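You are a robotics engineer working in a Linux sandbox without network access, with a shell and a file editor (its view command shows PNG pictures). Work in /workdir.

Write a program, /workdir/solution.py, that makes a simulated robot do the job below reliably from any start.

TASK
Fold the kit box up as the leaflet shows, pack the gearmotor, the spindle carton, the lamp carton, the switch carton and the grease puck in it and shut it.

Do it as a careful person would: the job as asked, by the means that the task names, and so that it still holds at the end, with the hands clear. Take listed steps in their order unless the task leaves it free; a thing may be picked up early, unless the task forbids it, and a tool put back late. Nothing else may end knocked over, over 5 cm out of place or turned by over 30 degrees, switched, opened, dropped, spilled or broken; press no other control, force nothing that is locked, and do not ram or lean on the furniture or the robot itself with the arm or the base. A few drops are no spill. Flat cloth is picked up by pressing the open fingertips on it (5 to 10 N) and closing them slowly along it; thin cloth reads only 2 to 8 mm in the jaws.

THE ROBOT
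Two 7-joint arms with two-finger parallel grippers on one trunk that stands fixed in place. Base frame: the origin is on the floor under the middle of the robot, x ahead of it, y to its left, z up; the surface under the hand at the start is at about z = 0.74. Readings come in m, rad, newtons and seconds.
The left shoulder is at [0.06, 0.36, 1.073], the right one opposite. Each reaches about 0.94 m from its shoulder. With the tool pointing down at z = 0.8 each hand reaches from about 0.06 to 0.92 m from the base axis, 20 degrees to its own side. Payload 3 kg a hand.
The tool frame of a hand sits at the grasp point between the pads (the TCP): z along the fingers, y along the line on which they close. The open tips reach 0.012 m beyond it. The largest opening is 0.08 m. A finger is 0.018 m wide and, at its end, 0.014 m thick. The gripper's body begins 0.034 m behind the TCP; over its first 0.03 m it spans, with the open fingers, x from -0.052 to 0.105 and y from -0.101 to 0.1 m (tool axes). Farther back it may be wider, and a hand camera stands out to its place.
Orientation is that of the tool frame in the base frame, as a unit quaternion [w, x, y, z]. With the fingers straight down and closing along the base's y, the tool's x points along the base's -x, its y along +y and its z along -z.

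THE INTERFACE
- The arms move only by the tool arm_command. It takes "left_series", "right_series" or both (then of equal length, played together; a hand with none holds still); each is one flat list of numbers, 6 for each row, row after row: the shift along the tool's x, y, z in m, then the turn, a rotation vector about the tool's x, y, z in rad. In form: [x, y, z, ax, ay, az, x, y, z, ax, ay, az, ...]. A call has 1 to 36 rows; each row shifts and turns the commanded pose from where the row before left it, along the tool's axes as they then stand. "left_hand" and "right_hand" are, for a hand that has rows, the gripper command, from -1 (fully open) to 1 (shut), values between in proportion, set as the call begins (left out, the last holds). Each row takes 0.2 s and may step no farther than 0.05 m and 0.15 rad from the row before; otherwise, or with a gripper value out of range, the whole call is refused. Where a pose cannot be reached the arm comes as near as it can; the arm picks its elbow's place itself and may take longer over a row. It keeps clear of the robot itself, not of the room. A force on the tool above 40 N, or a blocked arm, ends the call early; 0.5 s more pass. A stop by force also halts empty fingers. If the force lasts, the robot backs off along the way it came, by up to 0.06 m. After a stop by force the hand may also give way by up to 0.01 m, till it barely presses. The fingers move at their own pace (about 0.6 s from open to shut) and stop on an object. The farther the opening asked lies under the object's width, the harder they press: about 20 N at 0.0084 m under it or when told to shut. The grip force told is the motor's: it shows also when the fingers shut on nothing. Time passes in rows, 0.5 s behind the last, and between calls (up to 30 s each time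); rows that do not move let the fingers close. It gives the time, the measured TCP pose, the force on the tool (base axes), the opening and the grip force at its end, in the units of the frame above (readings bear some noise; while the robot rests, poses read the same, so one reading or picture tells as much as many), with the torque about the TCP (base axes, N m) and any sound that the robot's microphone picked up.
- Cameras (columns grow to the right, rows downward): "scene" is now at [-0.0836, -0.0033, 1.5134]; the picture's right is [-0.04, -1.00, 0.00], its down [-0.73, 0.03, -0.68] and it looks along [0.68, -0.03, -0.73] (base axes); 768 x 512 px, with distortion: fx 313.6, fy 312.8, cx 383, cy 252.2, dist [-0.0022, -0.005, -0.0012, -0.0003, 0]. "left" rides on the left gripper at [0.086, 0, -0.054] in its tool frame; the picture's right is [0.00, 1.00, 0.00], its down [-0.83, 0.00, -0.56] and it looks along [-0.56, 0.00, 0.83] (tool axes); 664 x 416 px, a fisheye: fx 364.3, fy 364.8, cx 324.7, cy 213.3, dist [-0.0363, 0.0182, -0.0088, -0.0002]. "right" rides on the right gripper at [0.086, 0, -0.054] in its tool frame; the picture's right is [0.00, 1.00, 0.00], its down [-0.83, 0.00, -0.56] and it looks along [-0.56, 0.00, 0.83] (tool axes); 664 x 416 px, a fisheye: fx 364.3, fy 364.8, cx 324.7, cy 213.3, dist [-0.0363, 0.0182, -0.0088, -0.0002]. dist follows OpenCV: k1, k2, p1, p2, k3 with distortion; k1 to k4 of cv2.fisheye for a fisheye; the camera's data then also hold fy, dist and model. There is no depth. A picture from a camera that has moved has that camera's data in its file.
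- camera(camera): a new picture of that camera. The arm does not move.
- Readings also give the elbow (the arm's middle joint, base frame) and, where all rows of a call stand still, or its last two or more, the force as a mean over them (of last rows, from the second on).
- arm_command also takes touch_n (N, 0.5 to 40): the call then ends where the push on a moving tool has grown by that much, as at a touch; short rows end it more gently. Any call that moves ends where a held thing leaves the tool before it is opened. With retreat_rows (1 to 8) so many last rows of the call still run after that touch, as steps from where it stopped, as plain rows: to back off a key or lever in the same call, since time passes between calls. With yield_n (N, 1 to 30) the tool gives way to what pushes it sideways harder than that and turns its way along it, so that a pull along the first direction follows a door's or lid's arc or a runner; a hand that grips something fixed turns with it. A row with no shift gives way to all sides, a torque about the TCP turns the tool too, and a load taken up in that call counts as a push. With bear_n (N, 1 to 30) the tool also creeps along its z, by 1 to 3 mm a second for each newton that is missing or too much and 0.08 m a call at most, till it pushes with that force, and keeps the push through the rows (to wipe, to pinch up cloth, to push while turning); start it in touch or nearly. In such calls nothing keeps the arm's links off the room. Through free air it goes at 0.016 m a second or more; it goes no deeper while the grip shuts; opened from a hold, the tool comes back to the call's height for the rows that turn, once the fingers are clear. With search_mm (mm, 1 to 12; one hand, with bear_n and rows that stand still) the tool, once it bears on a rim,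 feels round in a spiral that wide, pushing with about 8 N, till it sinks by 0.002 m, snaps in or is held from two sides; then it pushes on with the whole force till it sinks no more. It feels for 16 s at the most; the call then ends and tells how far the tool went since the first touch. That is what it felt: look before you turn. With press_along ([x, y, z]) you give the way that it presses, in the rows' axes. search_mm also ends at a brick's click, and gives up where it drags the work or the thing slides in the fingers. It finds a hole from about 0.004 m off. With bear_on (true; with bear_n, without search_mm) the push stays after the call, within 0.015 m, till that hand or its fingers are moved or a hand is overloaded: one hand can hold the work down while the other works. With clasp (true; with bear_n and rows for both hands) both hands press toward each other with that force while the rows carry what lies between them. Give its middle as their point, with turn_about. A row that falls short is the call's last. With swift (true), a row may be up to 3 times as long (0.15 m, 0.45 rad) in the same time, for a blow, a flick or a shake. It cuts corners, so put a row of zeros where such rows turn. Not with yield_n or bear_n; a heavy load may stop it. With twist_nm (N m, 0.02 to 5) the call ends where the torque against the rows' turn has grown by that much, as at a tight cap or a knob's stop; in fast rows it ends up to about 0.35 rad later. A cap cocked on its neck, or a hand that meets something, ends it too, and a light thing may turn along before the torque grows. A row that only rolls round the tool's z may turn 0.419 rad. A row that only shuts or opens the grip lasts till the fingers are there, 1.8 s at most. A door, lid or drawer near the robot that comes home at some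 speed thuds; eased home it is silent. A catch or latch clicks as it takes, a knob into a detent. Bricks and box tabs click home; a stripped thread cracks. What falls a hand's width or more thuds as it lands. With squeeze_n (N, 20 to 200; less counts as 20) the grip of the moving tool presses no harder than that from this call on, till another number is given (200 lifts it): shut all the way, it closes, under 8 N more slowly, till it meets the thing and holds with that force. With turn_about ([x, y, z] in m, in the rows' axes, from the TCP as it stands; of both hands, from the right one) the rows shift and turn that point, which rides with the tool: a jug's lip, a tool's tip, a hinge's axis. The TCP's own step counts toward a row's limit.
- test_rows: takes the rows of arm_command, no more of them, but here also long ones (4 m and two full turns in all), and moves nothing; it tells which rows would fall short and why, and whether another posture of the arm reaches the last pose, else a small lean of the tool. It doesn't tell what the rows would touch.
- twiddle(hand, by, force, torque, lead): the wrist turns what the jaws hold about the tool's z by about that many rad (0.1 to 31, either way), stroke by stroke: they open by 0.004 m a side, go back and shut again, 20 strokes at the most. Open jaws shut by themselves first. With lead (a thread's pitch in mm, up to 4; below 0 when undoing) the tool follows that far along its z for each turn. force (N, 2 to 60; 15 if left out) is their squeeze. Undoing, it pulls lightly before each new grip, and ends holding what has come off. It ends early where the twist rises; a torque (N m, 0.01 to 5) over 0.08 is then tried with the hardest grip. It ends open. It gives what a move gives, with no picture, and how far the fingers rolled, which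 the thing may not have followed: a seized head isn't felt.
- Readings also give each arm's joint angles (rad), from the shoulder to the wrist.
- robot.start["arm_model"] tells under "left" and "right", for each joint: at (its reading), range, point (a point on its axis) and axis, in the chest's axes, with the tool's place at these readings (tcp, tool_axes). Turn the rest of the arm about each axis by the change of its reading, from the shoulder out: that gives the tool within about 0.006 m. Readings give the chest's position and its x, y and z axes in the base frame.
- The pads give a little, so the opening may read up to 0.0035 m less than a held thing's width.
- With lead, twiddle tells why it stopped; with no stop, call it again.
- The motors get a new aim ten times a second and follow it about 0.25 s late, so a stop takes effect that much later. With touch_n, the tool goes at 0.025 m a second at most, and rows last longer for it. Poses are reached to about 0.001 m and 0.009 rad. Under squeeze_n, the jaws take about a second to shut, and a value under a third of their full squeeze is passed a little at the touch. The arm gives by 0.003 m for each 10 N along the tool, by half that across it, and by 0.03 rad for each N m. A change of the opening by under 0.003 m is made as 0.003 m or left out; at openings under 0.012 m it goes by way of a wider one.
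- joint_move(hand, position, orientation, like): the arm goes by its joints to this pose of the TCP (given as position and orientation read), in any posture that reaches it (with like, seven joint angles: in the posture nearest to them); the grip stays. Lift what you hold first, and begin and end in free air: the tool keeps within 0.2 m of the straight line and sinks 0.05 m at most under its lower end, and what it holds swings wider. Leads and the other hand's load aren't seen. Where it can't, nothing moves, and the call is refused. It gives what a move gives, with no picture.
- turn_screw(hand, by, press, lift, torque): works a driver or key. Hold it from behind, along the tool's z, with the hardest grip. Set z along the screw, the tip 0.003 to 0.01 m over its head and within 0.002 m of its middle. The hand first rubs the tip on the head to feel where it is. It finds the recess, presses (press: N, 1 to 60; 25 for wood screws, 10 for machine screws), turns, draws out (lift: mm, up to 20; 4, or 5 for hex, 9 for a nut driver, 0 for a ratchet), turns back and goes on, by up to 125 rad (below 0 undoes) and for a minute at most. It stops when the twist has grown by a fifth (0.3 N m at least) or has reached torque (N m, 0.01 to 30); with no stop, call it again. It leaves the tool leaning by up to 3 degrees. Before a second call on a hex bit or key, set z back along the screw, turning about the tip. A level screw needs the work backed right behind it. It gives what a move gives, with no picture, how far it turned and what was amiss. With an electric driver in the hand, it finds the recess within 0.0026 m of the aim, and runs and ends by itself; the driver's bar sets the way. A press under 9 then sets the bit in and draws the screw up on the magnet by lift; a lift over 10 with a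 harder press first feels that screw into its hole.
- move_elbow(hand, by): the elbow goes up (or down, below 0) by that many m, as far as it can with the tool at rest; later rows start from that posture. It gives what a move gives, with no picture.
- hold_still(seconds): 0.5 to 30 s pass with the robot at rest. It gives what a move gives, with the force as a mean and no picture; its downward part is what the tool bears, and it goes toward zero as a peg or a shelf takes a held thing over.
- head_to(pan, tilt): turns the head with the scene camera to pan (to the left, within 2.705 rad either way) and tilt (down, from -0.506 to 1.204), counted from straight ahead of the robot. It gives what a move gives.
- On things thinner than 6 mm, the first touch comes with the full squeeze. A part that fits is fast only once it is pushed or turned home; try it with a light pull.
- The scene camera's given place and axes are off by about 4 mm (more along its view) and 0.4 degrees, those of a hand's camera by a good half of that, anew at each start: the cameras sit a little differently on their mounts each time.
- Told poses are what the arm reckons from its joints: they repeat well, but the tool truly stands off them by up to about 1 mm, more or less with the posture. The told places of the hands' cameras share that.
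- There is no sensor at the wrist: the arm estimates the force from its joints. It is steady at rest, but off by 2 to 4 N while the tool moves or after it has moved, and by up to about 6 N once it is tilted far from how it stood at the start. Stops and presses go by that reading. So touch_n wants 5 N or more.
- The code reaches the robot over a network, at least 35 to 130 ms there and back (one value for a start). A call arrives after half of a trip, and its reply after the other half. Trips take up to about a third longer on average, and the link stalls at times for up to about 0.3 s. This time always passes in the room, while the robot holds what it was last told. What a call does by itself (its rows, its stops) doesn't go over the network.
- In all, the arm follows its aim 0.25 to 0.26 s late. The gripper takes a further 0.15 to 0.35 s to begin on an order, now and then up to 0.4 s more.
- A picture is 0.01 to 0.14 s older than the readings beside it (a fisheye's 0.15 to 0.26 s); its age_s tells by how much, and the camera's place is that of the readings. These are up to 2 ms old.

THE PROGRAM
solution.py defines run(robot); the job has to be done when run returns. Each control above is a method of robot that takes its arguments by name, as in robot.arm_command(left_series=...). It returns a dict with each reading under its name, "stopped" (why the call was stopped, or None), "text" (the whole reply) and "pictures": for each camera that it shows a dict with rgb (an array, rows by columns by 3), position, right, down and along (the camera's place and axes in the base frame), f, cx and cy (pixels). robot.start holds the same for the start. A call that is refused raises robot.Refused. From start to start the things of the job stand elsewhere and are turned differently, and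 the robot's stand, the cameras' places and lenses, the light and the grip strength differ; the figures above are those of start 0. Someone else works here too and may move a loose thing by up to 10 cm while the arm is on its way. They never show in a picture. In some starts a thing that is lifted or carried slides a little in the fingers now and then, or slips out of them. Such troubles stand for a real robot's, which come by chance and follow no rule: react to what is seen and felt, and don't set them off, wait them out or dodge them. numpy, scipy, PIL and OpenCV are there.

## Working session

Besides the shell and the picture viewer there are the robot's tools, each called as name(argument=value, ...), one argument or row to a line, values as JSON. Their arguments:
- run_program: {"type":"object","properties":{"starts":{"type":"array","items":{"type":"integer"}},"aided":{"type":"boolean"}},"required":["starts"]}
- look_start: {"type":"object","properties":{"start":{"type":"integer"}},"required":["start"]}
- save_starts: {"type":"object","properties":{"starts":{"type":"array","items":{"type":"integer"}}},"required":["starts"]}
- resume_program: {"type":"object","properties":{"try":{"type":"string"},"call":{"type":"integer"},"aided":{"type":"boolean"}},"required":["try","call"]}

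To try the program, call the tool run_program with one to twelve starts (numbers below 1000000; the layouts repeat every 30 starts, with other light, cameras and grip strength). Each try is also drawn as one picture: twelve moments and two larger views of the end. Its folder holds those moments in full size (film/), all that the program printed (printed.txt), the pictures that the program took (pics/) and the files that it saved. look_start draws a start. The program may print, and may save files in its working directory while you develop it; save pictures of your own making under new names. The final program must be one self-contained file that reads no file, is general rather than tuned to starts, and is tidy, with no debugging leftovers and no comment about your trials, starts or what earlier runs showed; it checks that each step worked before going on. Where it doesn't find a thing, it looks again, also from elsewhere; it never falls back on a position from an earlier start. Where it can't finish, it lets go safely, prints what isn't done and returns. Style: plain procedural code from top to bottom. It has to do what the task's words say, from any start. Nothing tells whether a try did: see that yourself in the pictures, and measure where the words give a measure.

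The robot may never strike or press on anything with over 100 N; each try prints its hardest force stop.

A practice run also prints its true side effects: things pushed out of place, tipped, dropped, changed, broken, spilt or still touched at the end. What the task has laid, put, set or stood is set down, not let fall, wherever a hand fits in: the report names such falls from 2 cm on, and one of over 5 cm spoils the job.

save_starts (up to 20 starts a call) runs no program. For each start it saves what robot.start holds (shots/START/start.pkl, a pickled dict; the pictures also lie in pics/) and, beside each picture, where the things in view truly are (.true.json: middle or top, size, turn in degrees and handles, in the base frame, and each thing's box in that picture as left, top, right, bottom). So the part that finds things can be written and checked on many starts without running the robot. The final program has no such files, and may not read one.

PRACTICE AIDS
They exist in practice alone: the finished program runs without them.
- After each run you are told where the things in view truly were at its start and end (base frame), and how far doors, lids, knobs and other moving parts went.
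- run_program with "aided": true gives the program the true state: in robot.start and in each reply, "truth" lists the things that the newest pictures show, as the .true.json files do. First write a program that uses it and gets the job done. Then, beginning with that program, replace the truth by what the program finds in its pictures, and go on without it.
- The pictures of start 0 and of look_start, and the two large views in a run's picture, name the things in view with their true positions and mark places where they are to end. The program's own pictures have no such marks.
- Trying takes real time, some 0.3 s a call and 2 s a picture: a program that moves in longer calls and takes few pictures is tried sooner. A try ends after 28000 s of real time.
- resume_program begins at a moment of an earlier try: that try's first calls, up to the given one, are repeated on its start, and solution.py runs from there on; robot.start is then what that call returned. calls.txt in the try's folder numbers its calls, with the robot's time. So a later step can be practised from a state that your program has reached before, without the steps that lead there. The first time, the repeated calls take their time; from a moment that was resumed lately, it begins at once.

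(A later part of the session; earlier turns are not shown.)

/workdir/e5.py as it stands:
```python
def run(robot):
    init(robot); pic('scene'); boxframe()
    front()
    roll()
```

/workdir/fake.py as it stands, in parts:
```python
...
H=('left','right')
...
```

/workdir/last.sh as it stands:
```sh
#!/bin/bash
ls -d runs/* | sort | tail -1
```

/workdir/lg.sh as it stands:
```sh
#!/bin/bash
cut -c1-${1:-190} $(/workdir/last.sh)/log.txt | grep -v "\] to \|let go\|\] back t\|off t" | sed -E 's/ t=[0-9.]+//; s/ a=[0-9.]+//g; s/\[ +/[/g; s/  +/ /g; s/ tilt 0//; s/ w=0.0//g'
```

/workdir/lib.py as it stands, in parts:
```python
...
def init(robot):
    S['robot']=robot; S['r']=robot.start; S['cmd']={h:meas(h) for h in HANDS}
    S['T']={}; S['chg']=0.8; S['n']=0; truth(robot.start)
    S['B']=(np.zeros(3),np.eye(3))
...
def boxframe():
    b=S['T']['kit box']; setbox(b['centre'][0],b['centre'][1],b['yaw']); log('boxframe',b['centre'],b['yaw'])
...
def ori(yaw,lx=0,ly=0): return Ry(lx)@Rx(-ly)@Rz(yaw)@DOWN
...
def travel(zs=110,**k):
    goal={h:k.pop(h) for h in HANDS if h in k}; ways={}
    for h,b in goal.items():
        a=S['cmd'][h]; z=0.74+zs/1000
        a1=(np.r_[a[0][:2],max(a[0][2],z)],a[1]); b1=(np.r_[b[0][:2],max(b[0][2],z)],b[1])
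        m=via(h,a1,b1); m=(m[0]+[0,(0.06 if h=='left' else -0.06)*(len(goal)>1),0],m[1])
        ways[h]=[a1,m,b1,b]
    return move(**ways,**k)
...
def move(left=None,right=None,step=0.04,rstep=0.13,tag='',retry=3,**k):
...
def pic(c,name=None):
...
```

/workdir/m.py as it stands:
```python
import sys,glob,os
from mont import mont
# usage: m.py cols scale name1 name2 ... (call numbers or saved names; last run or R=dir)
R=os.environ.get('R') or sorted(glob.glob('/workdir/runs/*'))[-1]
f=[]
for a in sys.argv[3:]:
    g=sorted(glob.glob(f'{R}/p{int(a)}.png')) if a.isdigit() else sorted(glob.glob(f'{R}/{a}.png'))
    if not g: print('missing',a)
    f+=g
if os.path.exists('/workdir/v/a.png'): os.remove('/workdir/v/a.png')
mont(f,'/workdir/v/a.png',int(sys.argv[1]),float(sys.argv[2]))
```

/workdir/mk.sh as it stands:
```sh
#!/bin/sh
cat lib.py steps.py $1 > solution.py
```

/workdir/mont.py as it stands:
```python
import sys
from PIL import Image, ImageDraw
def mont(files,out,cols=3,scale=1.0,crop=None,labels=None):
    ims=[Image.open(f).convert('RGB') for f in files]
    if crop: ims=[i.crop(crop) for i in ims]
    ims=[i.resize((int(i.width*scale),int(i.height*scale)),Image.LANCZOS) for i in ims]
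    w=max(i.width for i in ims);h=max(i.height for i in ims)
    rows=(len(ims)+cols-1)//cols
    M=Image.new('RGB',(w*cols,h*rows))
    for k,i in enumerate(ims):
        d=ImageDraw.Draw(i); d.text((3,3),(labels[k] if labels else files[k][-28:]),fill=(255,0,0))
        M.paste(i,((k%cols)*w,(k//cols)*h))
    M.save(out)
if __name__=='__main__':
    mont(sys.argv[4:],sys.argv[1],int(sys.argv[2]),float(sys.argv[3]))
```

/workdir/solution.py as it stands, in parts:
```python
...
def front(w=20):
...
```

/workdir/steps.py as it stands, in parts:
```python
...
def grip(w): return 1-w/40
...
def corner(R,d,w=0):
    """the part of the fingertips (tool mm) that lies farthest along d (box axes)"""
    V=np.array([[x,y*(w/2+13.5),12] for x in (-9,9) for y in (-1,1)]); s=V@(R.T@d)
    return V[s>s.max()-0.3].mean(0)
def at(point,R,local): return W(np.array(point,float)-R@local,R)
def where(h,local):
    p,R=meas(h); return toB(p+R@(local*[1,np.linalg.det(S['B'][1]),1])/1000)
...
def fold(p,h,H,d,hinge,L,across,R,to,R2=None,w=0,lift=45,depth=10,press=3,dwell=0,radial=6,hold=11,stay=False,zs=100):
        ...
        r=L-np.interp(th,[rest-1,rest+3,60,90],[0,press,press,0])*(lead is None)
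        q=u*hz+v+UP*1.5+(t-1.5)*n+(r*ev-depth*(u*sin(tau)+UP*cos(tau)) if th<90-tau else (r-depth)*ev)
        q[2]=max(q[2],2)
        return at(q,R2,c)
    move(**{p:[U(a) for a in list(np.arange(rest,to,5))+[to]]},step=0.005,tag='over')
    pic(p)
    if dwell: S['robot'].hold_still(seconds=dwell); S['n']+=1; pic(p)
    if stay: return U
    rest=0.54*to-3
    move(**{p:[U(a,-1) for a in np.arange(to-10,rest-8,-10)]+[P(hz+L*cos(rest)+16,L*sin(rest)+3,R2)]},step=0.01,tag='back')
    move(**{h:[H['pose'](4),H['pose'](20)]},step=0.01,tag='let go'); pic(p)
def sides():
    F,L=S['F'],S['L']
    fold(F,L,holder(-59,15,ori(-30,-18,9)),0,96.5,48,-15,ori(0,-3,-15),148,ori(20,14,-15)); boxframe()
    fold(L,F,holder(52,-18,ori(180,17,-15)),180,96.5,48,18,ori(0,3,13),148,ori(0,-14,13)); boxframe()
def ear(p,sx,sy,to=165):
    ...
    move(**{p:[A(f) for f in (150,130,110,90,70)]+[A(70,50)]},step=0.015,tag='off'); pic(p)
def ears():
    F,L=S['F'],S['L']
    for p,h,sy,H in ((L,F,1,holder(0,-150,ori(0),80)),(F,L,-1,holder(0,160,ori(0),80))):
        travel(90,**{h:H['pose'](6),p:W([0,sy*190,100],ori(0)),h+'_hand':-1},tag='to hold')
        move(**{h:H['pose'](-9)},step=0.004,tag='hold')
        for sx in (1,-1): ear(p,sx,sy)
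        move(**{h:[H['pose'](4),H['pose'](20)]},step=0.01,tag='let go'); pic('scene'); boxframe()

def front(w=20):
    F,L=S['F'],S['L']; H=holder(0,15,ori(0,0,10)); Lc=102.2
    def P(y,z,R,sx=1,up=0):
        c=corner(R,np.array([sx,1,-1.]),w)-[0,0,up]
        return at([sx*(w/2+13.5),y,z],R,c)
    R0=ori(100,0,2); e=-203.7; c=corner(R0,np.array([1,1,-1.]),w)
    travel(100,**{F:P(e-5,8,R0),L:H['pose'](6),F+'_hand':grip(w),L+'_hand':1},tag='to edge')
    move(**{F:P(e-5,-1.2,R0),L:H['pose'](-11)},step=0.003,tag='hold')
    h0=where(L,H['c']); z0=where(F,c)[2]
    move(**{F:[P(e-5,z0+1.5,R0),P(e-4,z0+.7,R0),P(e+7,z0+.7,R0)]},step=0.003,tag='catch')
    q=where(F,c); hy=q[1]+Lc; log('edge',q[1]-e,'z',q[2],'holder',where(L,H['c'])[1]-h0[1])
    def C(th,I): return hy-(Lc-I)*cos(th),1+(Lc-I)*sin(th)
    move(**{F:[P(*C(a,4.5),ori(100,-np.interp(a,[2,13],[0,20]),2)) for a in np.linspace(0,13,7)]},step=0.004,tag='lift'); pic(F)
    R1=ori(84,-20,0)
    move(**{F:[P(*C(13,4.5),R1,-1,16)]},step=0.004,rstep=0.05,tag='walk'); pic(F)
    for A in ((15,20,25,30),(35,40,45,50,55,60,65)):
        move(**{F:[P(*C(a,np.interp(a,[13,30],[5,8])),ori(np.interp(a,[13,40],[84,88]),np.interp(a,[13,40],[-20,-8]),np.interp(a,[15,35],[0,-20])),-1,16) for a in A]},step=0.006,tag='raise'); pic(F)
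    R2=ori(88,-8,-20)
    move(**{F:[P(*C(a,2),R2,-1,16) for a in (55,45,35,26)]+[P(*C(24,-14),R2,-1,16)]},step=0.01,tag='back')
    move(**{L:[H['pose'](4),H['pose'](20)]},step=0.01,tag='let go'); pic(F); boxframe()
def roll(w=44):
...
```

View /workdir/v/a.png

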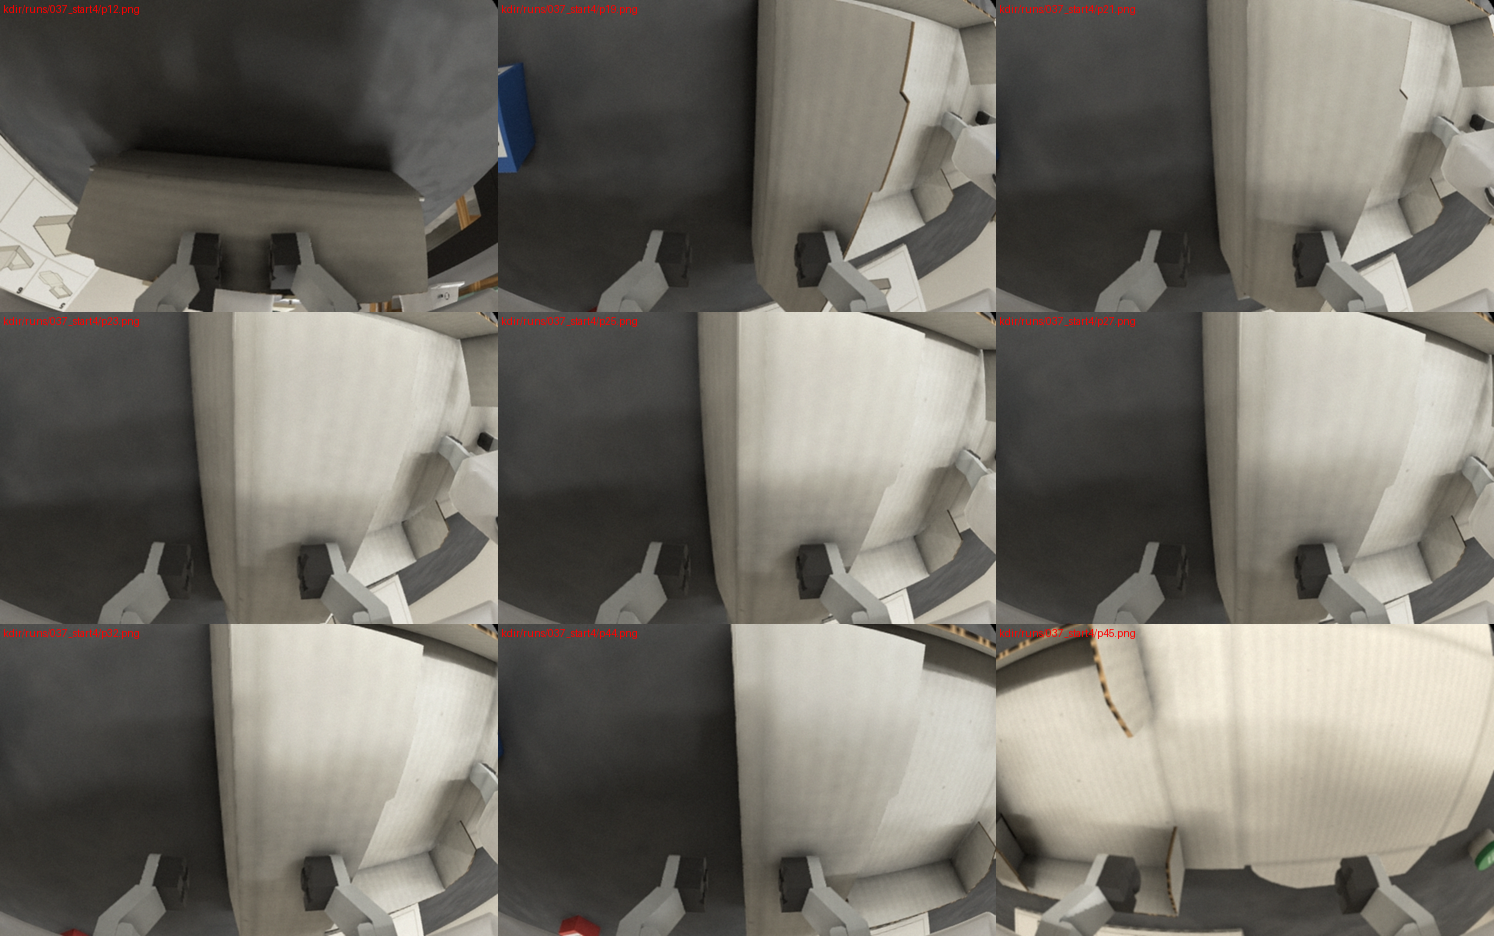

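```bash
cd /workdir
cut -c1-220 runs/025_start4/log.txt | tail -40; cat runs/025_start4/solution.py | tail -50; ls runs/025_start4
```

```text
[1] th135 t=61.2 r: p=[-90.    0.5  38. ] e=[-0.8  0.5  1.4] a=0.2 F=[-3  0  3] w=0.0 
[2] pic right b135: LS=135, LBE=-2, LFE=-2 box [-7.1 -1.6  1. ] yaw 3.0 tilt 0
[3] back t=64.0 r: p=[-137.1    0.2   42. ] e=[0.8 0.2 1.2] a=0.2 F=[3 0 3] w=0.0 
[4] pic right c135: LS=76, LBE=-1, LFE=-1 box [-7.1 -1.6  1. ] yaw 3.0 tilt 0
[5] th135 t=66.8 r: p=[-90.    0.2  37.8] e=[-0.8  0.2  1.2] a=0.2 F=[-3  0  3] w=0.0 
[6] pic right b135: LS=135, LBE=-2, LFE=-2 box [-7.1 -1.6  1. ] yaw 3.0 tilt 0
[7] back t=69.6 r: p=[-137.2   -0.    41.6] e=[ 0.7 -0.   0.8] a=0.2 F=[ 2 -1  2] w=0.0 
[8] pic right c135: LS=77, LBE=-1, LFE=-1 box [-7.1 -1.6  1. ] yaw 3.0 tilt 0
[9] th135 t=72.3 r: p=[-90.3   0.2  37.7] e=[-1.1  0.2  1.1] a=0.4 F=[-3  1  3] w=0.0 
[10] pic right b135: LS=135, LBE=-1, LFE=-1 box [-7.1 -1.6  1. ] yaw 3.0 tilt 0
[11] back t=80.7 r: p=[-137.8    0.5   42. ] e=[0.1 0.5 1.2] a=0.4 F=[2 0 1] w=0.0 
[12] pic right c135: LS=78, LBE=-1, LFE=-1 box [-7.1 -1.6  1. ] yaw 3.0 tilt 0
[13] th135 t=83.5 r: p=[-89.6   0.3  38. ] e=[-0.4  0.3  1.4] a=0.3 F=[-4  1  4] w=0.0 
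[14] pic right b135: LS=135, LBE=-2, LFE=-2 box [-8.1 -1.6  1. ] yaw 3.0 tilt 0
[15] back t=111.9 r: p=[-137.4    0.1   41.3] e=[0.5 0.1 0.5] a=0.4 F=[2 0 1] w=0.0 
[16] pic right c135: LS=78, LBE=-1, LFE=-1 box [-8.1 -1.6  1. ] yaw 3.0 tilt 0
[17] th145 t=114.9 r: p=[-87.2   0.6  35.3] e=[-2.3  0.6  3.8] a=0.4 F=[-8  1 12] w=0.0 
[18] pic right b145: LS=142, LBE=-13, LFE=-13 box [-8.1 -1.6  1. ] yaw 3.0 tilt 0
[19] back t=118.0 r: p=[-137.7    0.    41.3] e=[0.2 0.  0.5] a=0.4 F=[ 1  1 -1] w=0.0 
[20] pic right c145: LS=81, LBE=-2, LFE=-2 box [-8.1 -1.6  1. ] yaw 3.0 tilt 0
[21] th155 t=121.1 r: p=[-85.2   0.2  32.5] e=[-3.6  0.2  6.7] a=0.5 F=[-10  -2  17] w=0.0 
[22] pic right b155: LS=147, LBE=-26, LFE=-26 box [-8.1 -1.6  1. ] yaw 3.0 tilt 0
[23] back t=124.3 r: p=[-137.6    0.6   42. ] e=[0.3 0.6 1.2] a=0.4 F=[2 1 0] w=0.0 
[24] pic right c155: LS=84, LBE=-13, LFE=-13 box [-8.1 -1.6  1. ] yaw 3.0 tilt 0
[25] th165 t=127.8 r: p=[-82.8   0.   28.2] e=[-3.5  0.   8.7] a=0.6 F=[-10  -3  21] w=0.0 
[26] pic right b165: LS=156, LBE=-56, LFE=-56 box [-8.1 -1.6  1. ] yaw 3.0 tilt 0
[27] back t=131.2 r: p=[-137.5   -0.3   41.6] e=[ 0.4 -0.3  0.8] a=0.4 F=[1 2 2] w=0.0 
[28] pic right c165: LS=88, LBE=-34, LFE=-34 box [-8.1 -1.6  1. ] yaw 3.0 tilt 0
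[29] th172 t=134.8 r: p=[-80.8   0.   24.1] e=[-2.4  0.   9.1] a=0.4 F=[-10  -3  24] w=0.0 
[30] pic right b172: LS=160, LBE=-77, LFE=-77 box [-8.1 -1.6  1. ] yaw 3.0 tilt 0
[31] back t=138.4 r: p=[-139.    -0.3   40.9] e=[ 0.4 -0.3  1.3] a=0.4 F=[1 3 0] w=0.0 
[32] pic right c172: LS=92, LBE=-38, LFE=-38 box [-8.1 -1.6  1. ] yaw 3.0 tilt 0
[33] pic right None: LS=92, LBE=-38, LFE=-38 box [-8.1 -1.6  1. ] yaw 3.0 tilt 0
            for h in HANDS: S['cmd'][h]=meas(h)
            if retry==0 or 'touch_n' in k: break
            retry-=1
            m=re.search(r'row (\d+)',S['r']['stopped']); i=max(0,int(m.group(1))-3) if m else 0
            ways={h:(P[h][i:] if h in P else [old[h]]) for h in HANDS}
            P=plan(S['cmd'],ways,min(step,0.01),rstep); continue
        if 'bear_n' in k or 'yield_n' in k:
            for h in P: S['cmd'][h]=meas(h)
        for h in P:
            if np.linalg.norm(meas(h)[0]-S['cmd'][h][0])>0.016: log('SHORT',h); S['cmd'][h]=meas(h)
        P={h:P[h][36:] for h in P}
    return S['r']
def test(left=None,right=None,step=0.01,rstep=0.13):
    ways={h:(w if isinstance(w,list) else [w]) for h,w in (('left',left),('right',right)) if w is not None}
    P=plan(S['cmd'],ways,step,rstep)
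    r=S['robot'].test_rows(**{h+'_series':rows(S['cmd'][h],P[h]) for h in P}); S['n']+=1
    return r,P
def pic(c,name=None):
    r=S['robot'].camera(camera=c); S['n']+=1; truth(r); p=r['pictures'][c]
    if name:
        Image.fromarray(p['rgb']).save(name+'.png')
        json.dump({k:(v.tolist() if hasattr(v,'tolist') else v) for k,v in p.items() if k!='rgb'},open(name+'.json','w'))
    tr=r.get('truth') or []
    log(f"[{S['n']}] pic {c} {name}:",', '.join(f"{short(t['name'])}={t['now']:.0f}" for t in tr if 'now' in t and abs(t['now'])>0.4),*[f"box {np.round(toB(t['centre']),1)} yaw {t['yaw']} tilt {t['tilt']}" for t in tr if t['name']=='kit box'])
    return p
def short(n): return ''.join(w[0] for w in n.split()[2:]).upper()
def still(h,n=1,tag='still',**k):
    return move(**{h:[S['cmd'][h]]*n},tag=tag,**k)
def lookat(cam,target):
    cam=W(cam); al=W(target)-cam; al/=np.linalg.norm(al)
    right=-np.cross(al,(0,0,1)); right/=np.linalg.norm(right); down=np.cross(al,right)
    C=np.array([[0,1,0],[-0.8258,0,-0.564],[-0.564,0,0.8258]]).T
    R=np.array([right,down,al]).T@C.T
    u,_,v=np.linalg.svd(R);R=u@v
    return cam-R@np.array([0.086,0,-0.054]),R
def run(robot):
    init(robot); setbox(0.568,-0.111,3)
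    RL=Ry(22)@Rz(-180)@DOWN; RR=DOWN
    S['cmd']['left']=W([22,0,5],RL)
    x=-7
    def U(th,r=38,T=1.5):
        c=np.array([x-96.5-r*cos(th)+(T-1.5)*sin(th),0,1.5+r*sin(th)+(T-1.5)*cos(th)])
        tilt=20
        return W(c+Ry(-tilt)@np.array([-9,0,12]),Ry(-tilt)@RR)
    for th,hold in ((135,0),(135,0),(135,5),(135,25),(145,0),(155,0),(165,0),(172,0)):
        move(right=[U(a) for a in range(60,th,10)]+[U(th)],step=0.01,tag=f'th{th}')
        if hold: robot.hold_still(seconds=hold)
        pic('right',f'b{th}')
        move(right=[U(a) for a in range(th,49,-10)],step=0.01,tag='back'); pic('right',f'c{th}')
    robot.hold_still(seconds=20); pic('right')
b135.json
b135.png
b145.json
b145.png
b155.json
b155.png
b165.json
b165.png
b172.json
b172.png
c135.json
c135.png
c145.json
c145.png
c155.json
c155.png
c165.json
c165.png
c172.json
c172.png
calls.txt
film
film.png
log.txt
pics
printed.txt
solution.py
```

```bash
cd /workdir; cut -c1-200 runs/031_start4/log.txt | grep -v "\] to " | sed -E 's/ a=[0-9.]+//g; s/\[ +/[/g; s/  +/ /g; s/ tilt 0//; s/ w=0.0//g' | head -60; sed -n '/^def fold/,/^def sides/p' runs/031_start4/solution.py
```

```text
boxframe [0.568, -0.111, 0.741] 3.0
[2] hold t=6.0 l: p=[-48.2 23.2 17.4] e=[0.3 -0.8 10.7] F=[-3 6 20] r: p=[157.8 -5.1 15.3] e=[0.1 0. 1. ] F=[2 1 2] 
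[3] catch t=7.8 r: p=[151.3 -6.3 18.1] e=[4. -1.3 2.1] F=[13 2 -1] 
[4] catch t=9.0 r: p=[147.6 -8.6 17.7] e=[6.9 -3.6 4. ] F=[19 -2 0] 
edge -4.9 holder -2.4 z0 -0.2 z 2.0 dz -3.8
[5] lift t=12.6 r: p=[126.1 -8.4 55.3] e=[3.9 -3.3 3.8] F=[10 0 4] 
[6] pic right: RS=57 box [-4.2 -2.8 1. ] yaw 2.0
[7] over t=19.3 r: p=[73. -3.3 41.3] e=[4. -0.4 5.9] F=[6 0 8] 
[8] pic right: RS=139, RBE=-8, RFE=-8 box [-3.2 -2.8 1. ] yaw 2.0
[9] back t=22.5 r: p=[124.8 -3.4 77.4] e=[-0.2 -0.6 0.1] F=[0 1 2] 
[10] let go t=23.9 l: p=[-48.5 24.5 36.9] e=[-0. 0.5 -0.8] F=[1 0 -2] 
[11] pic right: RS=72, RBE=-1, RFE=-1 box [-3.2 -2.8 1. ] yaw 2.0
boxframe [0.565, -0.114, 0.741] 2.0
[13] hold t=32.3 l: p=[-158.4 7.3 15.4] e=[-0.7 -0.2 1.4] F=[1 0 1] r: p=[48.1 -8.5 16.4] e=[0.3 -0.4 7.3] F=[-8 -1 19] 
[14] catch t=34.3 l: p=[-150.4 6.6 16.1] e=[-3. -1. -0.] F=[-6 1 0] 
[15] catch t=35.5 l: p=[-146.8 6.4 16.2] e=[-6. -1.1 0.3] F=[-14 3 5] 
edge -5.9 holder -4.2 z0 0.3 z 1.0 dz -0.3
[16] lift t=39.0 l: p=[-127.1 6.9 52.8] e=[-4.6 -0.6 -0. ] F=[-10 3 2] 
[17] pic left: LS=51, RS=72, RFE=-1, RBE=-1 box [7. -0.2 1. ] yaw 2.0
[18] over t=45.5 l: p=[-75. 5.5 39. ] e=[-0.4 -2. 5.8] F=[-4 2 10] 
[19] pic left: LS=138, RS=72, LBE=-6, RFE=-1, LFE=-6, RBE=-1 box [5. -0.2 1. ] yaw 2.0
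[20] back t=48.7 l: p=[-130.2 6.3 74.6] e=[0.4 -1.2 -0.5] F=[0 0 -2] 
[21] let go t=50.1 r: p=[47.7 -9.1 39.7] e=[-0.1 -1. -0.4] F=[0 1 0] 
[22] pic left: LS=71, RS=72, LBE=-1, RFE=-1, LFE=-1, RBE=-1 box [3. 0.9 2. ] yaw 1.0
boxframe [0.568, -0.113, 0.742] 1.0
[24] hold t=58.4 r: p=[-0.1 -150.5 15.1] e=[-0.1 -0.5 9.1] F=[-8 0 26] w=79.9 
[26] sweep t=63.4 l: p=[85.1 137. 29.1] e=[-0.6 -0.7 0.9] F=[1 2 -1] 
[27] pic left: RBE=44, FW=0, BW=-1, RFE=-1, LFE=-1, RS=87 box [0. 0. 2.] yaw 1.0
[28] sweep t=67.8 l: p=[83.8 70.6 39.9] e=[-0.9 -0.8 0.9] F=[0 1 -1] 
[29] pic left: RBE=163, RS=64, LFE=-1, RFE=-1, LS=71 box [0. 0. 2.] yaw 1.0
[30] off t=70.7 l: p=[71. 127. 86.3] e=[-0.7 -1. 0.5] F=[1 0 -1] 
[31] pic left: RBE=85, LFE=-1, RFE=-1, RS=64 box [0. 0. 1.] yaw 1.0
[33] sweep t=76.1 l: p=[-86.2 136.9 28.9] e=[-0.5 -0.8 0.7] F=[-2 0 -2] 
[34] pic left: LBE=43, BW=-1, LFE=-1, RFE=-1, LS=87 box [1. -0. 2.] yaw 1.0
[35] sweep t=80.2 l: p=[-85.2 70.7 39.7] e=[-0.4 -0.7 0.7] F=[1 1 -1] 
[36] pic left: LBE=164, LS=63, LFE=-1, RFE=-1, RBE=85 box [1. -0. 1.] yaw 1.0
[37] off t=83.2 l: p=[-72.1 127.9 86.5] e=[-0.3 -0.1 0.7] F=[0 -1 -1] 
[38] pic left: LBE=85, LFE=-1, RFE=-1, LS=63 box [1. -0. 1.] yaw 1.0
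[39] let go t=84.9 r: p=[-0.1 -150.1 33.7] e=[-0.1 -0.1 -1.3] F=[0 2 -1] w=79.9 
[40] pic scene: LBE=85, LFE=-1, RFE=-1, LS=63 box [1. -0. 1.] yaw 1.0
boxframe [0.569, -0.113, 0.741] 1.0
[42] hold t=89.1 l: p=[0.6 158.5 15. ] e=[0.6 -1.5 9. ] F=[-5 4 19] w=79.9 
[44] sweep t=94.5 r: p=[85.4 -138.3 28.2] e=[-0.3 -0.6 0. ] F=[2 0 0] 
[45] pic right: RFE=46, RBE=85, LBE=85, RS=88 box [0. 0. 2.] yaw 1.0
[46] sweep t=98.7 r: p=[84.5 -71.6 38.7] e=[-0.3 -0.2 -0.3] F=[0 1 1] 
[47] pic right: RFE=163, RS=65, RBE=85, LBE=85 box [0. 0. 1.] yaw 1.0
[48] off t=101.6 r: p=[70.8 -128.8 85.7] e=[-1. -0.8 -0.1] F=[1 1 0] 
[49] pic right: RFE=84, RBE=85, LBE=85 box [0. 0. 1.] yaw 1.0
[51] sweep t=107.2 r: p=[-85.8 -138.3 27.5] e=[-0.1 -0.6 -0.7] F=[1 0 1] 
[52] pic right: LFE=43, BW=1, LBE=85, RBE=85, LS=87 box [1. -1. 3.] yaw 1.0 tilt 1
[53] sweep t=111.3 r: p=[-85.1 -71.9 38.8] e=[-0.3 -0.5 -0.2] F=[3 0 1] 
[54] pic right: LFE=165, LS=63, RBE=85, LBE=85 box [1. -1. 1.] yaw 1.0
[55] off t=114.3 r: p=[-72.4 -128.5 85.1] e=[-0.6 -0.5 -0.7] F=[0 0 -1] 
[56] pic right: LFE=86, RBE=85, LBE=85 box [1. -1. 1.] yaw 1.0
[57] let go t=116.0 l: p=[0.1 159.3 34.6] e=[0.1 -0.7 -0.4] F=[-1 0 -1] w=79.9 
[58] pic scene: LFE=86, RBE=85, LBE=85, LS=63 box [1. -1. 1.] yaw 1.0
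boxframe [0.57, -0.114, 0.741] 1.0
def fold(p,h,H,d,hinge,L,across,R,to,R2=None,w=0,lift=55,radial=6,hold=11,stay=False,zs=100):
    """edge lift and push over; d: outward direction"""
    u=vec(d); v=np.array([0,across,0]) if abs(u[0])>.5 else np.array([across,0,0]); R2=R if R2 is None else R2
    c=corner(R,-UP-0.3*u,w); e=hinge+L
    if w: c[1]=np.sign(-(R.T@u)[1])*(w/2+13.5)
    P=lambda o,z,R=R:at(u*o+v+UP*z,R,c)
    travel(zs,**{p:P(e+5,8),h:H['pose'](6),p+'_hand':grip(w),h+'_hand':grip(H['w'])},tag='to edge')
    move(**{p:P(e+5,-1.2),h:H['pose'](-hold)},step=0.003,tag='hold')
    h0=where(h,H['c']); z0=where(p,c)[2]; zc=z0+0.7
    move(**{p:[P(e+5,zc+1),P(e+4,zc),P(e-radial*.9,zc)]},step=0.003,tag='catch')
    zc-=where(p,c)[2]-z0-0.4
    move(**{p:P(e-radial*2,zc)},step=0.003,tag='catch')
    q=where(p,c); o=q@u; sh=(where(h,H['c'])-h0)@u; dz=zc-q[2]; log('edge',round(o-e,1),'holder',round(sh,1),'z0',round(z0,1),'z',round(q[2],1),'dz',round(dz,1))
    bite=o-(e-radial*2); hz=o-L
    def T(th):
        t=np.interp(th,[0,10],[0,2.6*48/L])
        return P(hz+(L-bite)*cos(th)-t*sin(th)-sh*(1-cos(th)),q[2]+dz*cos(th)+(L-bite*.8)*sin(th)+t*cos(th))
    move(**{p:[T(a) for a in np.arange(0,lift+1,5)]},step=0.005*L/48,tag='lift')
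    pic(p)
    hz-=sh
    tau=np.degrees(np.arcsin(-R2[:,2]@u))
    def U(th,lead=None):
        n=-u*sin(th)+UP*cos(th); ev=u*cos(th)+UP*sin(th)
        t=np.interp(th,[25,55,110,150],[-3,4,4,2]) if lead is None else lead
        q=u*hz+v+UP*1.5+(t-1.5)*n+(L*ev-10*(u*sin(tau)+UP*cos(tau)) if th<90-tau else (L-10)*ev)
        return at(q,R2,c)
    rest=0.57*(lift-10)
    path=[P(hz+(L+7)*cos(lift),(L+7)*sin(lift)),P(hz+L+6,(L+4)*sin(lift),R2),P(hz+L+5,max(4,L*sin(rest)-12),R2)]
    move(**{p:path+[U(a) for a in list(np.arange(rest+5,to,7))+[to]]},step=0.01,tag='over')
    pic(p)
    if stay: return U
    rest=0.57*(to-10)
    move(**{p:[U(a,-1) for a in np.arange(to-10,rest-12,-10)]+[P(hz+L*cos(rest)+14,L+15,R2)]},step=0.01,tag='back')
    move(**{h:[H['pose'](4),H['pose'](20)]},step=0.01,tag='let go'); pic(p)
def sides():
```

```bash
cd /workdir; python3 - <<'E'
s=open('steps.py').read()
s=s.replace("ori(0,-3,-15),148,ori(20,14,-15))","ori(0,-3,-15),160,ori(20,14,-15),dwell=3)").replace("ori(0,3,13),148,ori(0,-14,13))","ori(0,3,13),160,ori(0,-14,13),dwell=3)")
s=s.replace("    rest=0.54*to-3\n","    rest=0.54*to-6\n")
s=s.replace("def ears():","""def nudge(p,sx):
    R=ori(0); c=corner(R,np.array([-sx,0,-1.]))
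    P=lambda x,z:at([sx*x,-70,z],R,c)
    travel(70,**{p:P(122,38)},tag='to side')
    move(**{p:[P(96,38),P(104,38),P(112,38),P(115,70)]},step=0.004,tag='nudge'); pic(p)
def ears():""")
s=s.replace("        for sx in (1,-1): ear(p,sx,sy)\n","        for sx in (1,-1):\n            ear(p,sx,sy)\n            if sy<0: nudge(p,sx)\n")
open('steps.py','w').write(s)
open('e5.py','w').write("""def run(robot):
    init(robot); pic('scene'); boxframe()
    sides()
    ears()
    front()
""")
E
./mk.sh e5.py; python3 fake.py 4 | tail -20
```

```text
calls 87 time 154
```

run_program(
  starts=[4],
  aided=true,
)

```text
start 4: the program ran to its end; ended at 173 s after 87 calls; force stops 0; side effects: none; picture: runs/038_start4/film.png
truly, at the start (base frame, m): kit box middle [0.568, -0.111, 0.741], turned 3.0 degrees; gearmotor middle [0.458, 0.394, 0.756], turned -148.0 degrees; kit box inside top [0.568, -0.11, 0.743], turned 3.0 degrees; spindle carton middle [0.526, -0.386, 0.757], turned -97.0 degrees; lamp carton middle [0.575, -0.473, 0.756], turned -122.0 degrees; switch carton middle [0.801, -0.406, 0.751], turned 125.0 degrees; grease puck middle [0.662, 0.34, 0.755], turned 50.0 degrees; kit box left front ear middle [0.453, -0.244, 0.741], turned to -0.0 degrees (shut 90.0, open 0.0); kit box inner wall middle [0.576, -0.291, 0.741], turned to 0.0 degrees (shut 90.0, open 0.0); kit box wall top middle [0.575, -0.264, 0.741], turned to 0.0 degrees (shut 90.0, open 0.0); kit box front wall middle [0.574, -0.237, 0.741], turned to -0.0 degrees (shut 90.0, open 0.0); kit box left back ear middle [0.441, 0.008, 0.741], turned to 0.0 degrees (shut 90.0, open 0.0); kit box left lid wing middle [0.445, 0.133, 0.741], turned to 0.0 degrees (shut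 90.0, open 0.0); kit box left side middle [0.447, -0.117, 0.741], turned to 0.0 degrees (shut 90.0, open 0.0); kit box back wall middle [0.562, 0.014, 0.741], turned to -0.0 degrees (shut 90.0, open 0.0); kit box lid middle [0.556, 0.135, 0.741], turned to 0.0 degrees (shut 90.0, open 0.0)
truly, at the end (base frame, m): kit box middle [0.571, -0.115, 0.742], turned 1.0 degrees; gearmotor middle [0.458, 0.394, 0.756], turned -148.0 degrees; kit box inside top [0.571, -0.113, 0.743], turned 1.0 degrees; spindle carton middle [0.526, -0.386, 0.757], turned -97.0 degrees; lamp carton middle [0.575, -0.473, 0.756], turned -122.0 degrees; switch carton middle [0.801, -0.406, 0.751], turned 125.0 degrees; grease puck middle [0.662, 0.34, 0.755], turned 50.0 degrees; kit box inner wall middle [0.574, -0.295, 0.742], turned to 0.0 degrees (shut 90.0, open 0.0); kit box wall top middle [0.573, -0.268, 0.742], turned to -0.0 degrees (shut 90.0, open 0.0); kit box front wall middle [0.573, -0.241, 0.742], turned to 0.0 degrees (shut 90.0, open 0.0); kit box left side middle [0.472, -0.117, 0.766], turned to 84.4 degrees (shut 90.0, open 0.0); kit box right side middle [0.669, -0.113, 0.766], turned to 84.9 degrees (shut 90.0, open 0.0); kit box left back ear middle [0.497, -0.018, 0.768], turned to 89.6 degrees (shut 90.0, open 0.0); kit box right back ear middle [0.641, -0.015, 0.768], turned to 87.9 degrees (shut 90.0, open 0.0); kit box left front ear middle [0.503, -0.215, 0.768], turned to 89.5 degrees (shut 90.0, open 0.0); kit box right front ear middle [0.642, -0.212, 0.768], turned to 88.9 degrees (shut 90.0, open 0.0)
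truly, parts that move: kit box left front ear turns from 90 (shut) to 0 (open) degrees: -0 at the start, -27.9 to 171.3 on the way, 89.5 at the end; kit box inner wall turns from 90 (shut) to 0 (open) degrees: 0 at the start, 0 to 0.1 on the way, 0 at the end; kit box wall top turns from 90 (shut) to 0 (open) degrees: 0 at the start, -0.1 to 0 on the way, -0 at the end; kit box front wall turns from 90 (shut) to 0 (open) degrees: -0 at the start, -0 to 0.7 on the way, 0 at the end; kit box left back ear turns from 90 (shut) to 0 (open) degrees: 0 at the start, -27.9 to 172 on the way, 89.6 at the end; kit box left lid wing turns from 90 (shut) to 0 (open) degrees: 0 at the start, 0 to 0.1 on the way, 0.1 at the end; kit box left side turns from 90 (shut) to 0 (open) degrees: 0 at the start, 0 to 146.8 on the way, 84.4 at the end; kit box back wall turns from 90 (shut) to 0 (open) degrees: -0 at the start, -0.9 to 0.9 on the way, 0.1 at the end
```

```bash
cd /workdir; ./lg.sh 170
```

```text
[1] pic scene: box [568. -111. 741.] yaw 3.0
boxframe [0.568, -0.111, 0.741] 3.0
[3] hold l: p=[-48. 23.5 17.4] e=[0.4 -0.4 10.7] F=[-2 7 21] r: p=[157.5 -5. 15.2] e=[-0.2 0. 0.9] F=[1 1 1] 
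[4] catch r: p=[151.1 -6.4 18.3] e=[3.8 -1.3 2.4] F=[11 2 1] 
[5] catch r: p=[147.8 -8.3 17.1] e=[7.1 -3.3 3.8] F=[18 -3 2] 
edge -4.7 holder -2.4 z0 -0.3 z 1.4 dz -3.6
[6] lift r: p=[132.7 -8.1 49.8] e=[5. -3. 3.8] F=[12 -4 3] 
[7] pic right: RS=46 box [-4.2 -2.8 1. ] yaw 2.0
[8] ease r: p=[153. -2.9 22.6] e=[0.5 -0. 0.9] F=[6 1 3] 
[9] pic right: RS=20 box [-3.2 -2.8 1. ] yaw 2.0
[10] over r: p=[70.1 -2.4 38.2] e=[4.3 0.5 9.9] F=[3 4 18] 
[11] pic right: RS=144, RBE=-21, RFE=-21 box [-3.2 -3.8 1. ] yaw 2.0
[13] pic right: RS=147, RBE=-30, RFE=-30 box [-3.2 -3.8 1. ] yaw 2.0
[16] pic right: RS=84, RBE=-13, RFE=-13 box [-3.2 -2.8 1. ] yaw 2.0
boxframe [0.565, -0.114, 0.741] 2.0
[18] hold l: p=[-157.9 6.5 15.6] e=[-0.2 -1. 1.6] F=[-1 0 3] r: p=[48.4 -8.3 16.5] e=[0.6 -0.2 7.4] F=[-7 -2 20] 
[19] catch l: p=[-149.6 6.8 16.1] e=[-2.2 -0.7 -0.2] F=[-6 0 0] 
[20] catch l: p=[-146.5 6.5 16.3] e=[-5.7 -1. 0. ] F=[-12 2 3] 
edge -6.2 holder -4.5 z0 0.5 z 1.1 dz 0.0
[21] lift l: p=[-132.5 7. 47.1] e=[-4.7 -0.5 -1.7] F=[-9 2 -2] 
[22] pic left: LS=41 box [7. -0.2 1. ] yaw 2.0
[23] ease l: p=[-158.5 6.4 19. ] e=[-0.7 -1.1 -0.6] F=[-1 0 -1] 
[24] pic left: LS=18 box [6. -0.2 1. ] yaw 2.0
[25] over l: p=[-72. 5.3 35. ] e=[-0.7 -2.2 8.9] F=[-6 4 16] 
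[26] pic left: LS=144, LBE=-20, LFE=-20 box [6. -0.2 1. ] yaw 2.0
[28] pic left: LS=147, LBE=-28, LFE=-28 box [6. -0.2 1. ] yaw 2.0
[31] pic left: LS=84, LBE=-12, LFE=-12 box [3. -0.1 2. ] yaw 1.0
boxframe [0.568, -0.114, 0.742] 1.0
[33] hold r: p=[0.7 -150.1 14.6] e=[0.7 -0.1 8.6] F=[-8 -3 26] w=79.9 
[35] sweep l: p=[84.6 137.3 28.2] e=[-1.1 -0.4 0. ] F=[1 0 -1] 
[36] pic left: RBE=45, BW=-1, RS=88 box [0. 0. 3.] yaw 1.0 tilt 1
[37] sweep l: p=[83.4 71.1 39.4] e=[-1.4 -0.4 0.4] F=[0 0 -1] 
[38] pic left: RBE=169, RS=77, BW=0 box [0. 0. 1.] yaw 1.0
[40] pic left: RBE=88 box [0. 0. 1.] yaw 1.0
[42] sweep l: p=[-86.3 137.7 27.6] e=[-0.6 0. -0.6] F=[-1 -1 -1] 
[43] pic left: LBE=42, BW=-1, LS=88 box [2. 1. 2.] yaw 1.0
[44] sweep l: p=[-85.2 71. 39.1] e=[-0.4 -0.4 0.1] F=[1 0 -1] 
[45] pic left: LBE=172, LS=76, BW=-0 box [2. 1. 1.] yaw 1.0
[47] pic left: LBE=90 box [2. 1. 1.] yaw 1.0
[49] pic scene: box [2. 1. 1.] yaw 1.0
boxframe [0.57, -0.113, 0.741] 1.0
[51] hold l: p=[0.4 158.8 15.2] e=[0.4 -1.2 9.2] F=[-6 6 19] w=79.5 
[53] sweep r: p=[86.3 -138.1 28.4] e=[0.6 -0.4 0.2] F=[0 0 1] 
[54] pic right: RFE=45, BW=1, RS=88 box [-1. -1. 3.] yaw 1.0 tilt 1
[55] sweep r: p=[84.8 -71.5 39.4] e=[0. -0.1 0.4] F=[0 1 1] 
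[56] pic right: RFE=171, BW=0, RS=78 box [-0. -1. 1.] yaw 1.0
[58] pic right: RFE=89 box [-0. -1. 1.] yaw 1.0
[60] nudge r: p=[123.2 -70.3 82.7] e=[-0.8 -0.3 0.7] F=[0 0 -1] 
[61] pic right: RS=85 box [-0. -1. 1.] yaw 1.0
[63] sweep r: p=[-85.7 -138.5 28.3] e=[-0. -0.8 0.1] F=[1 0 2] 
[64] pic right: LFE=46, BW=1, LS=88 box [-0. -2. 3.] yaw 1.0 tilt 1
[65] sweep r: p=[-85. -71.1 39.4] e=[-0.2 0.3 0.4] F=[1 0 -1] 
[66] pic right: LFE=171, BW=0, LS=76 box [-0. -2. 1.] yaw 1.0
[68] pic right: LFE=90 box [-0. -2. 1.] yaw 1.0
[70] nudge r: p=[-124.1 -70. 82.8] e=[-0.1 -0. 0.8] F=[1 2 1] 
[71] pic right: LS=84 box [-0. -2. 1.] yaw 1.0
[73] pic scene: box [-0. -2. 1.] yaw 1.0
boxframe [0.57, -0.115, 0.741] 1.0
[75] hold l: p=[-0.8 3.2 15.5] e=[-0.8 -0.6 9.3] F=[-3 5 16] r: p=[1.8 -221.1 12.1] e=[-0.1 0.2 0.9] F=[0 0 4] w=19.8 
[76] catch r: p=[2. -209.7 15.1] e=[0.1 -0.5 2.1] F=[1 -4 5] w=19.8 
edge 6.481780134248083 z 2.903389450931382 holder 0.09650369507503243
[77] lift r: p=[-1.4 -202. 28.2] e=[-0.4 0.7 0.9] F=[3 0 2] w=20.1 
[78] pic right: box [1. -0. 1.] yaw 1.0
[79] walk r: p=[-0.5 -200.8 27.8] e=[0.5 0.8 0.9] F=[1 2 2] w=20.1 
[80] pic right: box [1. -0. 1.] yaw 1.0
[81] raise r: p=[-0.4 -185.8 47. ] e=[-0.7 -0.2 0.4] F=[1 2 1] w=20.1 
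[82] pic right: box [1. -0. 1.] yaw 1.0
[83] raise r: p=[0.5 -142.3 83.6] e=[0.1 0.4 1. ] F=[3 1 0] w=20.1 
[84] pic right: box [1. -0. 1.] yaw 1.0
[87] pic right: box [1. -0. 2.] yaw 1.0
boxframe [0.571, -0.115, 0.742] 1.0
```

```bash
cd /workdir
python3 - <<'E'
s=open('steps.py').read()
a=s.index("    R0=ori(100,0,2)"); b=s.index("    q=where(F,c); hy=")
s=s[:a]+"""    R0=ori(92,12,2); e=-203.7; c=corner(R0,np.array([1,1,-1.]),w)
    travel(100,**{F:P(e-4,8,R0),L:H['pose'](6),F+'_hand':grip(w),L+'_hand':1},tag='to edge')
    move(**{F:P(e-4,-2.5,R0),L:H['pose'](-11)},step=0.003,tag='hold')
    h0=where(L,H['c']); z0=where(F,c)[2]
    move(**{F:[P(e+7,z0-2,R0)]},step=0.003,tag='catch')
"""+s[b:]
s=s.replace("ori(100,-np.interp(a,[2,13],[0,20]),2)","ori(np.interp(a,[0,6],[92,100]),np.interp(a,[2,13],[12,-20]),2)")
open('steps.py','w').write(s)
open('e5.py','w').write("""def run(robot):
    init(robot); pic('scene'); boxframe()
    front()
    roll()
""")
E
./mk.sh e5.py; python3 fake.py 4 | tail -20
```

```text
calls 37 time 43
```

resume_program(
  try="038_start4",
  call=72,
  aided=true,
)

```text
start 4: the program ran to its end; ended at 200 s after 38 calls; force stops 1, the hardest at 40 N; side effects: none; picture: runs/039_start4/film.png
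truly, at the start (base frame, m): kit box middle [0.568, -0.111, 0.741], turned 3.0 degrees; gearmotor middle [0.458, 0.394, 0.756], turned -148.0 degrees; kit box inside top [0.568, -0.11, 0.743], turned 3.0 degrees; spindle carton middle [0.526, -0.386, 0.757], turned -97.0 degrees; lamp carton middle [0.575, -0.473, 0.756], turned -122.0 degrees; switch carton middle [0.801, -0.406, 0.751], turned 125.0 degrees; grease puck middle [0.662, 0.34, 0.755], turned 50.0 degrees; kit box left front ear middle [0.453, -0.244, 0.741], turned to -0.0 degrees (shut 90.0, open 0.0); kit box inner wall middle [0.576, -0.291, 0.741], turned to 0.0 degrees (shut 90.0, open 0.0); kit box wall top middle [0.575, -0.264, 0.741], turned to 0.0 degrees (shut 90.0, open 0.0); kit box front wall middle [0.574, -0.237, 0.741], turned to -0.0 degrees (shut 90.0, open 0.0); kit box left back ear middle [0.441, 0.008, 0.741], turned to 0.0 degrees (shut 90.0, open 0.0); kit box left lid wing middle [0.445, 0.133, 0.741], turned to 0.0 degrees (shut 90.0, open 0.0); kit box left side middle [0.447, -0.117, 0.741], turned to 0.0 degrees (shut 90.0, open 0.0); kit box back wall middle [0.562, 0.014, 0.741], turned to -0.0 degrees (shut 90.0, open 0.0); kit box lid middle [0.556, 0.135, 0.741], turned to 0.0 degrees (shut 90.0, open 0.0)
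truly, at the end (base frame, m): kit box middle [0.572, -0.114, 0.742], turned 1.0 degrees; gearmotor middle [0.458, 0.394, 0.756], turned -148.0 degrees; kit box inside top [0.572, -0.112, 0.743], turned 1.0 degrees; spindle carton middle [0.526, -0.386, 0.757], turned -97.0 degrees; lamp carton middle [0.575, -0.473, 0.756], turned -122.0 degrees; switch carton middle [0.801, -0.406, 0.751], turned 125.0 degrees; grease puck middle [0.662, 0.34, 0.755], turned 50.0 degrees; kit box inner wall middle [0.574, -0.224, 0.796], turned to 49.4 degrees (shut 90.0, open 0.0); kit box wall top middle [0.574, -0.245, 0.782], turned to 52.6 degrees (shut 90.0, open 0.0); kit box front wall middle [0.574, -0.231, 0.76], turned to 50.7 degrees (shut 90.0, open 0.0); kit box left front ear middle [0.504, -0.215, 0.768], turned to 88.3 degrees (shut 90.0, open 0.0); kit box right front ear middle [0.643, -0.212, 0.768], turned to 88.3 degrees (shut 90.0, open 0.0); kit box back wall middle [0.569, 0.012, 0.742], turned to -0.0 degrees (shut 90.0, open 0.0); kit box right back ear middle [0.642, -0.014, 0.768], turned to 87.8 degrees (shut 90.0, open 0.0); kit box left back ear middle [0.498, -0.017, 0.768], turned to 89.4 degrees (shut 90.0, open 0.0); kit box lid middle [0.567, 0.132, 0.741], turned to 0.0 degrees (shut 90.0, open 0.0)
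truly, parts that move: kit box left front ear turns from 90 (shut) to 0 (open) degrees: -0 at the start, -27.9 to 171.3 on the way, 88.3 at the end; kit box inner wall turns from 90 (shut) to 0 (open) degrees: 0 at the start, 0 to 78.2 on the way, 49.4 at the end; kit box wall top turns from 90 (shut) to 0 (open) degrees: 0 at the start, -0.1 to 97.3 on the way, 52.6 at the end; kit box front wall turns from 90 (shut) to 0 (open) degrees: -0 at the start, -0 to 91.4 on the way, 50.7 at the end; kit box left back ear turns from 90 (shut) to 0 (open) degrees: 0 at the start, -27.9 to 172 on the way, 89.4 at the end; kit box left lid wing turns from 90 (shut) to 0 (open) degrees: 0 at the start, 0 to 0.1 on the way, 0.1 at the end; kit box left side turns from 90 (shut) to 0 (open) degrees: 0 at the start, 0 to 146.8 on the way, 84.4 at the end; kit box back wall turns from 90 (shut) to 0 (open) degrees: -0 at the start, -0.9 to 0.9 on the way, -0 at the end
```

```bash
cd /workdir; ./lg.sh 200; python3 m.py 3 0.75 21 23 25 27 29 31 33 34 36 2>&1 | tail -3; ls runs/039_start4/p*.png | xargs -n1 basename | tr '\n' ' '
```

```text
[1] pic scene: LFE=90, LS=84, RBE=88, LBE=90 box [570. -115. 741.] yaw 1.0
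boxframe [0.57, -0.115, 0.741] 1.0
[3] hold l: p=[-0.9 4.3 15.7] e=[-0.9 0.5 9.5] F=[-3 5 15] r: p=[4.1 -217.2 16.9] e=[0.7 -0.1 2.5] F=[0 0 7] w=19.8 
[4] catch r: p=[4.4 -211.5 16.8] e=[1. -5.4 1.8] F=[1 -12 7] w=19.8 
edge 1.206015617778604 z -0.024115376892064333 holder -0.07179460667076931
[5] lift r: p=[-1. -211.1 27.7] e=[0.1 -3.1 0.4] F=[4 -7 1] w=20.1 
[6] pic right: IW=5, WT=6, FW=7, RS=85 box [0. 0. 1.] yaw 1.0
[7] walk r: p=[-1.7 -210.6 26.8] e=[-0.6 -3.7 -0.1] F=[0 -7 4] w=20.1 
[8] pic right: box [1. 1. 1.] yaw 1.0
[9] raise r: p=[0. -193.2 47.9] e=[-0.3 -2.3 1.3] F=[3 -5 -1] w=20.1 
[10] pic right: IW=14, WT=24, FW=12, RFE=89 box [1. 1. 1.] yaw 1.0
[11] raise r: p=[0.8 -148.8 82.9] e=[0.4 -0.9 0.3] F=[2 -1 1] w=20.1 
[12] pic right: IW=9, FW=52 box [1. 1. 1.] yaw 1.0
[15] pic right: IW=3, WT=12, FW=23 box [1. 1. 1.] yaw 1.0
boxframe [0.571, -0.114, 0.741] 1.0
[17] hold l: p=[-1.4 165.5 15. ] e=[-1.4 0.5 9. ] F=[-6 6 20] w=79.9 
[18] up r: p=[0.6 -137.8 96.2] e=[0.6 -0.4 0.3] F=[2 -1 0] w=43.9 
[19] pic right: IW=7, WT=20, FW=80 box [0. 0. 3.] yaw 1.0 tilt 1
[20] roll r: p=[0.1 -111.3 88.7] e=[0.1 -1.7 1.2] F=[2 -5 1] w=43.6 
[21] pic right: IW=12, WT=29, FW=91, LFE=98, RFE=98 box [0. 0. 3.] yaw 1.0 tilt 1
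[22] roll r: p=[0.2 -99.4 70.2] e=[0.2 -0.2 1.7] F=[0 0 5] w=44.2 
[23] pic right: WT=54, IW=13, LFE=103, RFE=104 box [0. 0. 1.] yaw 1.0
[24] roll r: p=[0.5 -99.3 59.4] e=[0.5 0.7 3. ] F=[0 1 7] w=44.2 
[25] pic right: WT=81, FW=87, LFE=93, RFE=93 box [0. 0. 1.] yaw 1.0
[26] roll r: p=[0.3 -100. 53.6] e=[0.3 1.1 3.8] F=[1 1 6] w=44.6 
[27] pic right: WT=94, IW=15, LFE=90, RFE=90 box [0. 0. 1.] yaw 1.0
[28] down r: p=[0.8 -96.7 36.7] e=[0.8 1.3 2.7] F=[3 5 6] w=44.2 
[29] pic right: WT=97, FW=88, IW=43 box [0. 0. 1.] yaw 1.0
[30] pinch r: p=[1.1 -94.5 37.1] e=[1.1 3.5 3.1] F=[0 2 3] w=16.8 STOP stopped in row 1 (left hand): the force on the tool passed its limit at 40 N (the readings 
[31] pinch l: p=[0.3 163.4 15.1] e=[0.3 -1.6 9.1] F=[-8 1 20] w=79.9 r: p=[0.4 -95.9 37.1] e=[0.4 2.1 3.1] F=[3 5 5] w=16.5 
[32] pic right: IW=78, WT=85, FW=90 box [-0. -1. 1.] yaw 1.0
[33] open r: p=[-1.4 -98.8 89.1] e=[-1.4 -0.8 -0.9] F=[0 1 2] w=29.7 
[34] pic right: IW=49, WT=53, FW=51, LFE=88, RFE=88 box [1. -1. 1.] yaw 1.0
[36] pic right: box [1. -0. 2.] yaw 1.0
[37] pic left: box [1. -0. 2.] yaw 1.0
[38] pic scene: box [1. -0. 2.] yaw 1.0
missing 31
missing 33
p1.png p10.png p12.png p15.png p19.png p21.png p23.png p25.png p27.png p29.png p32.png p34.png p36.png p37.png p38.png p6.png p8.png 
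```

```bash
cd /workdir; python3 m.py 2 1 27 29 32 34
```

```text
(no output)
```

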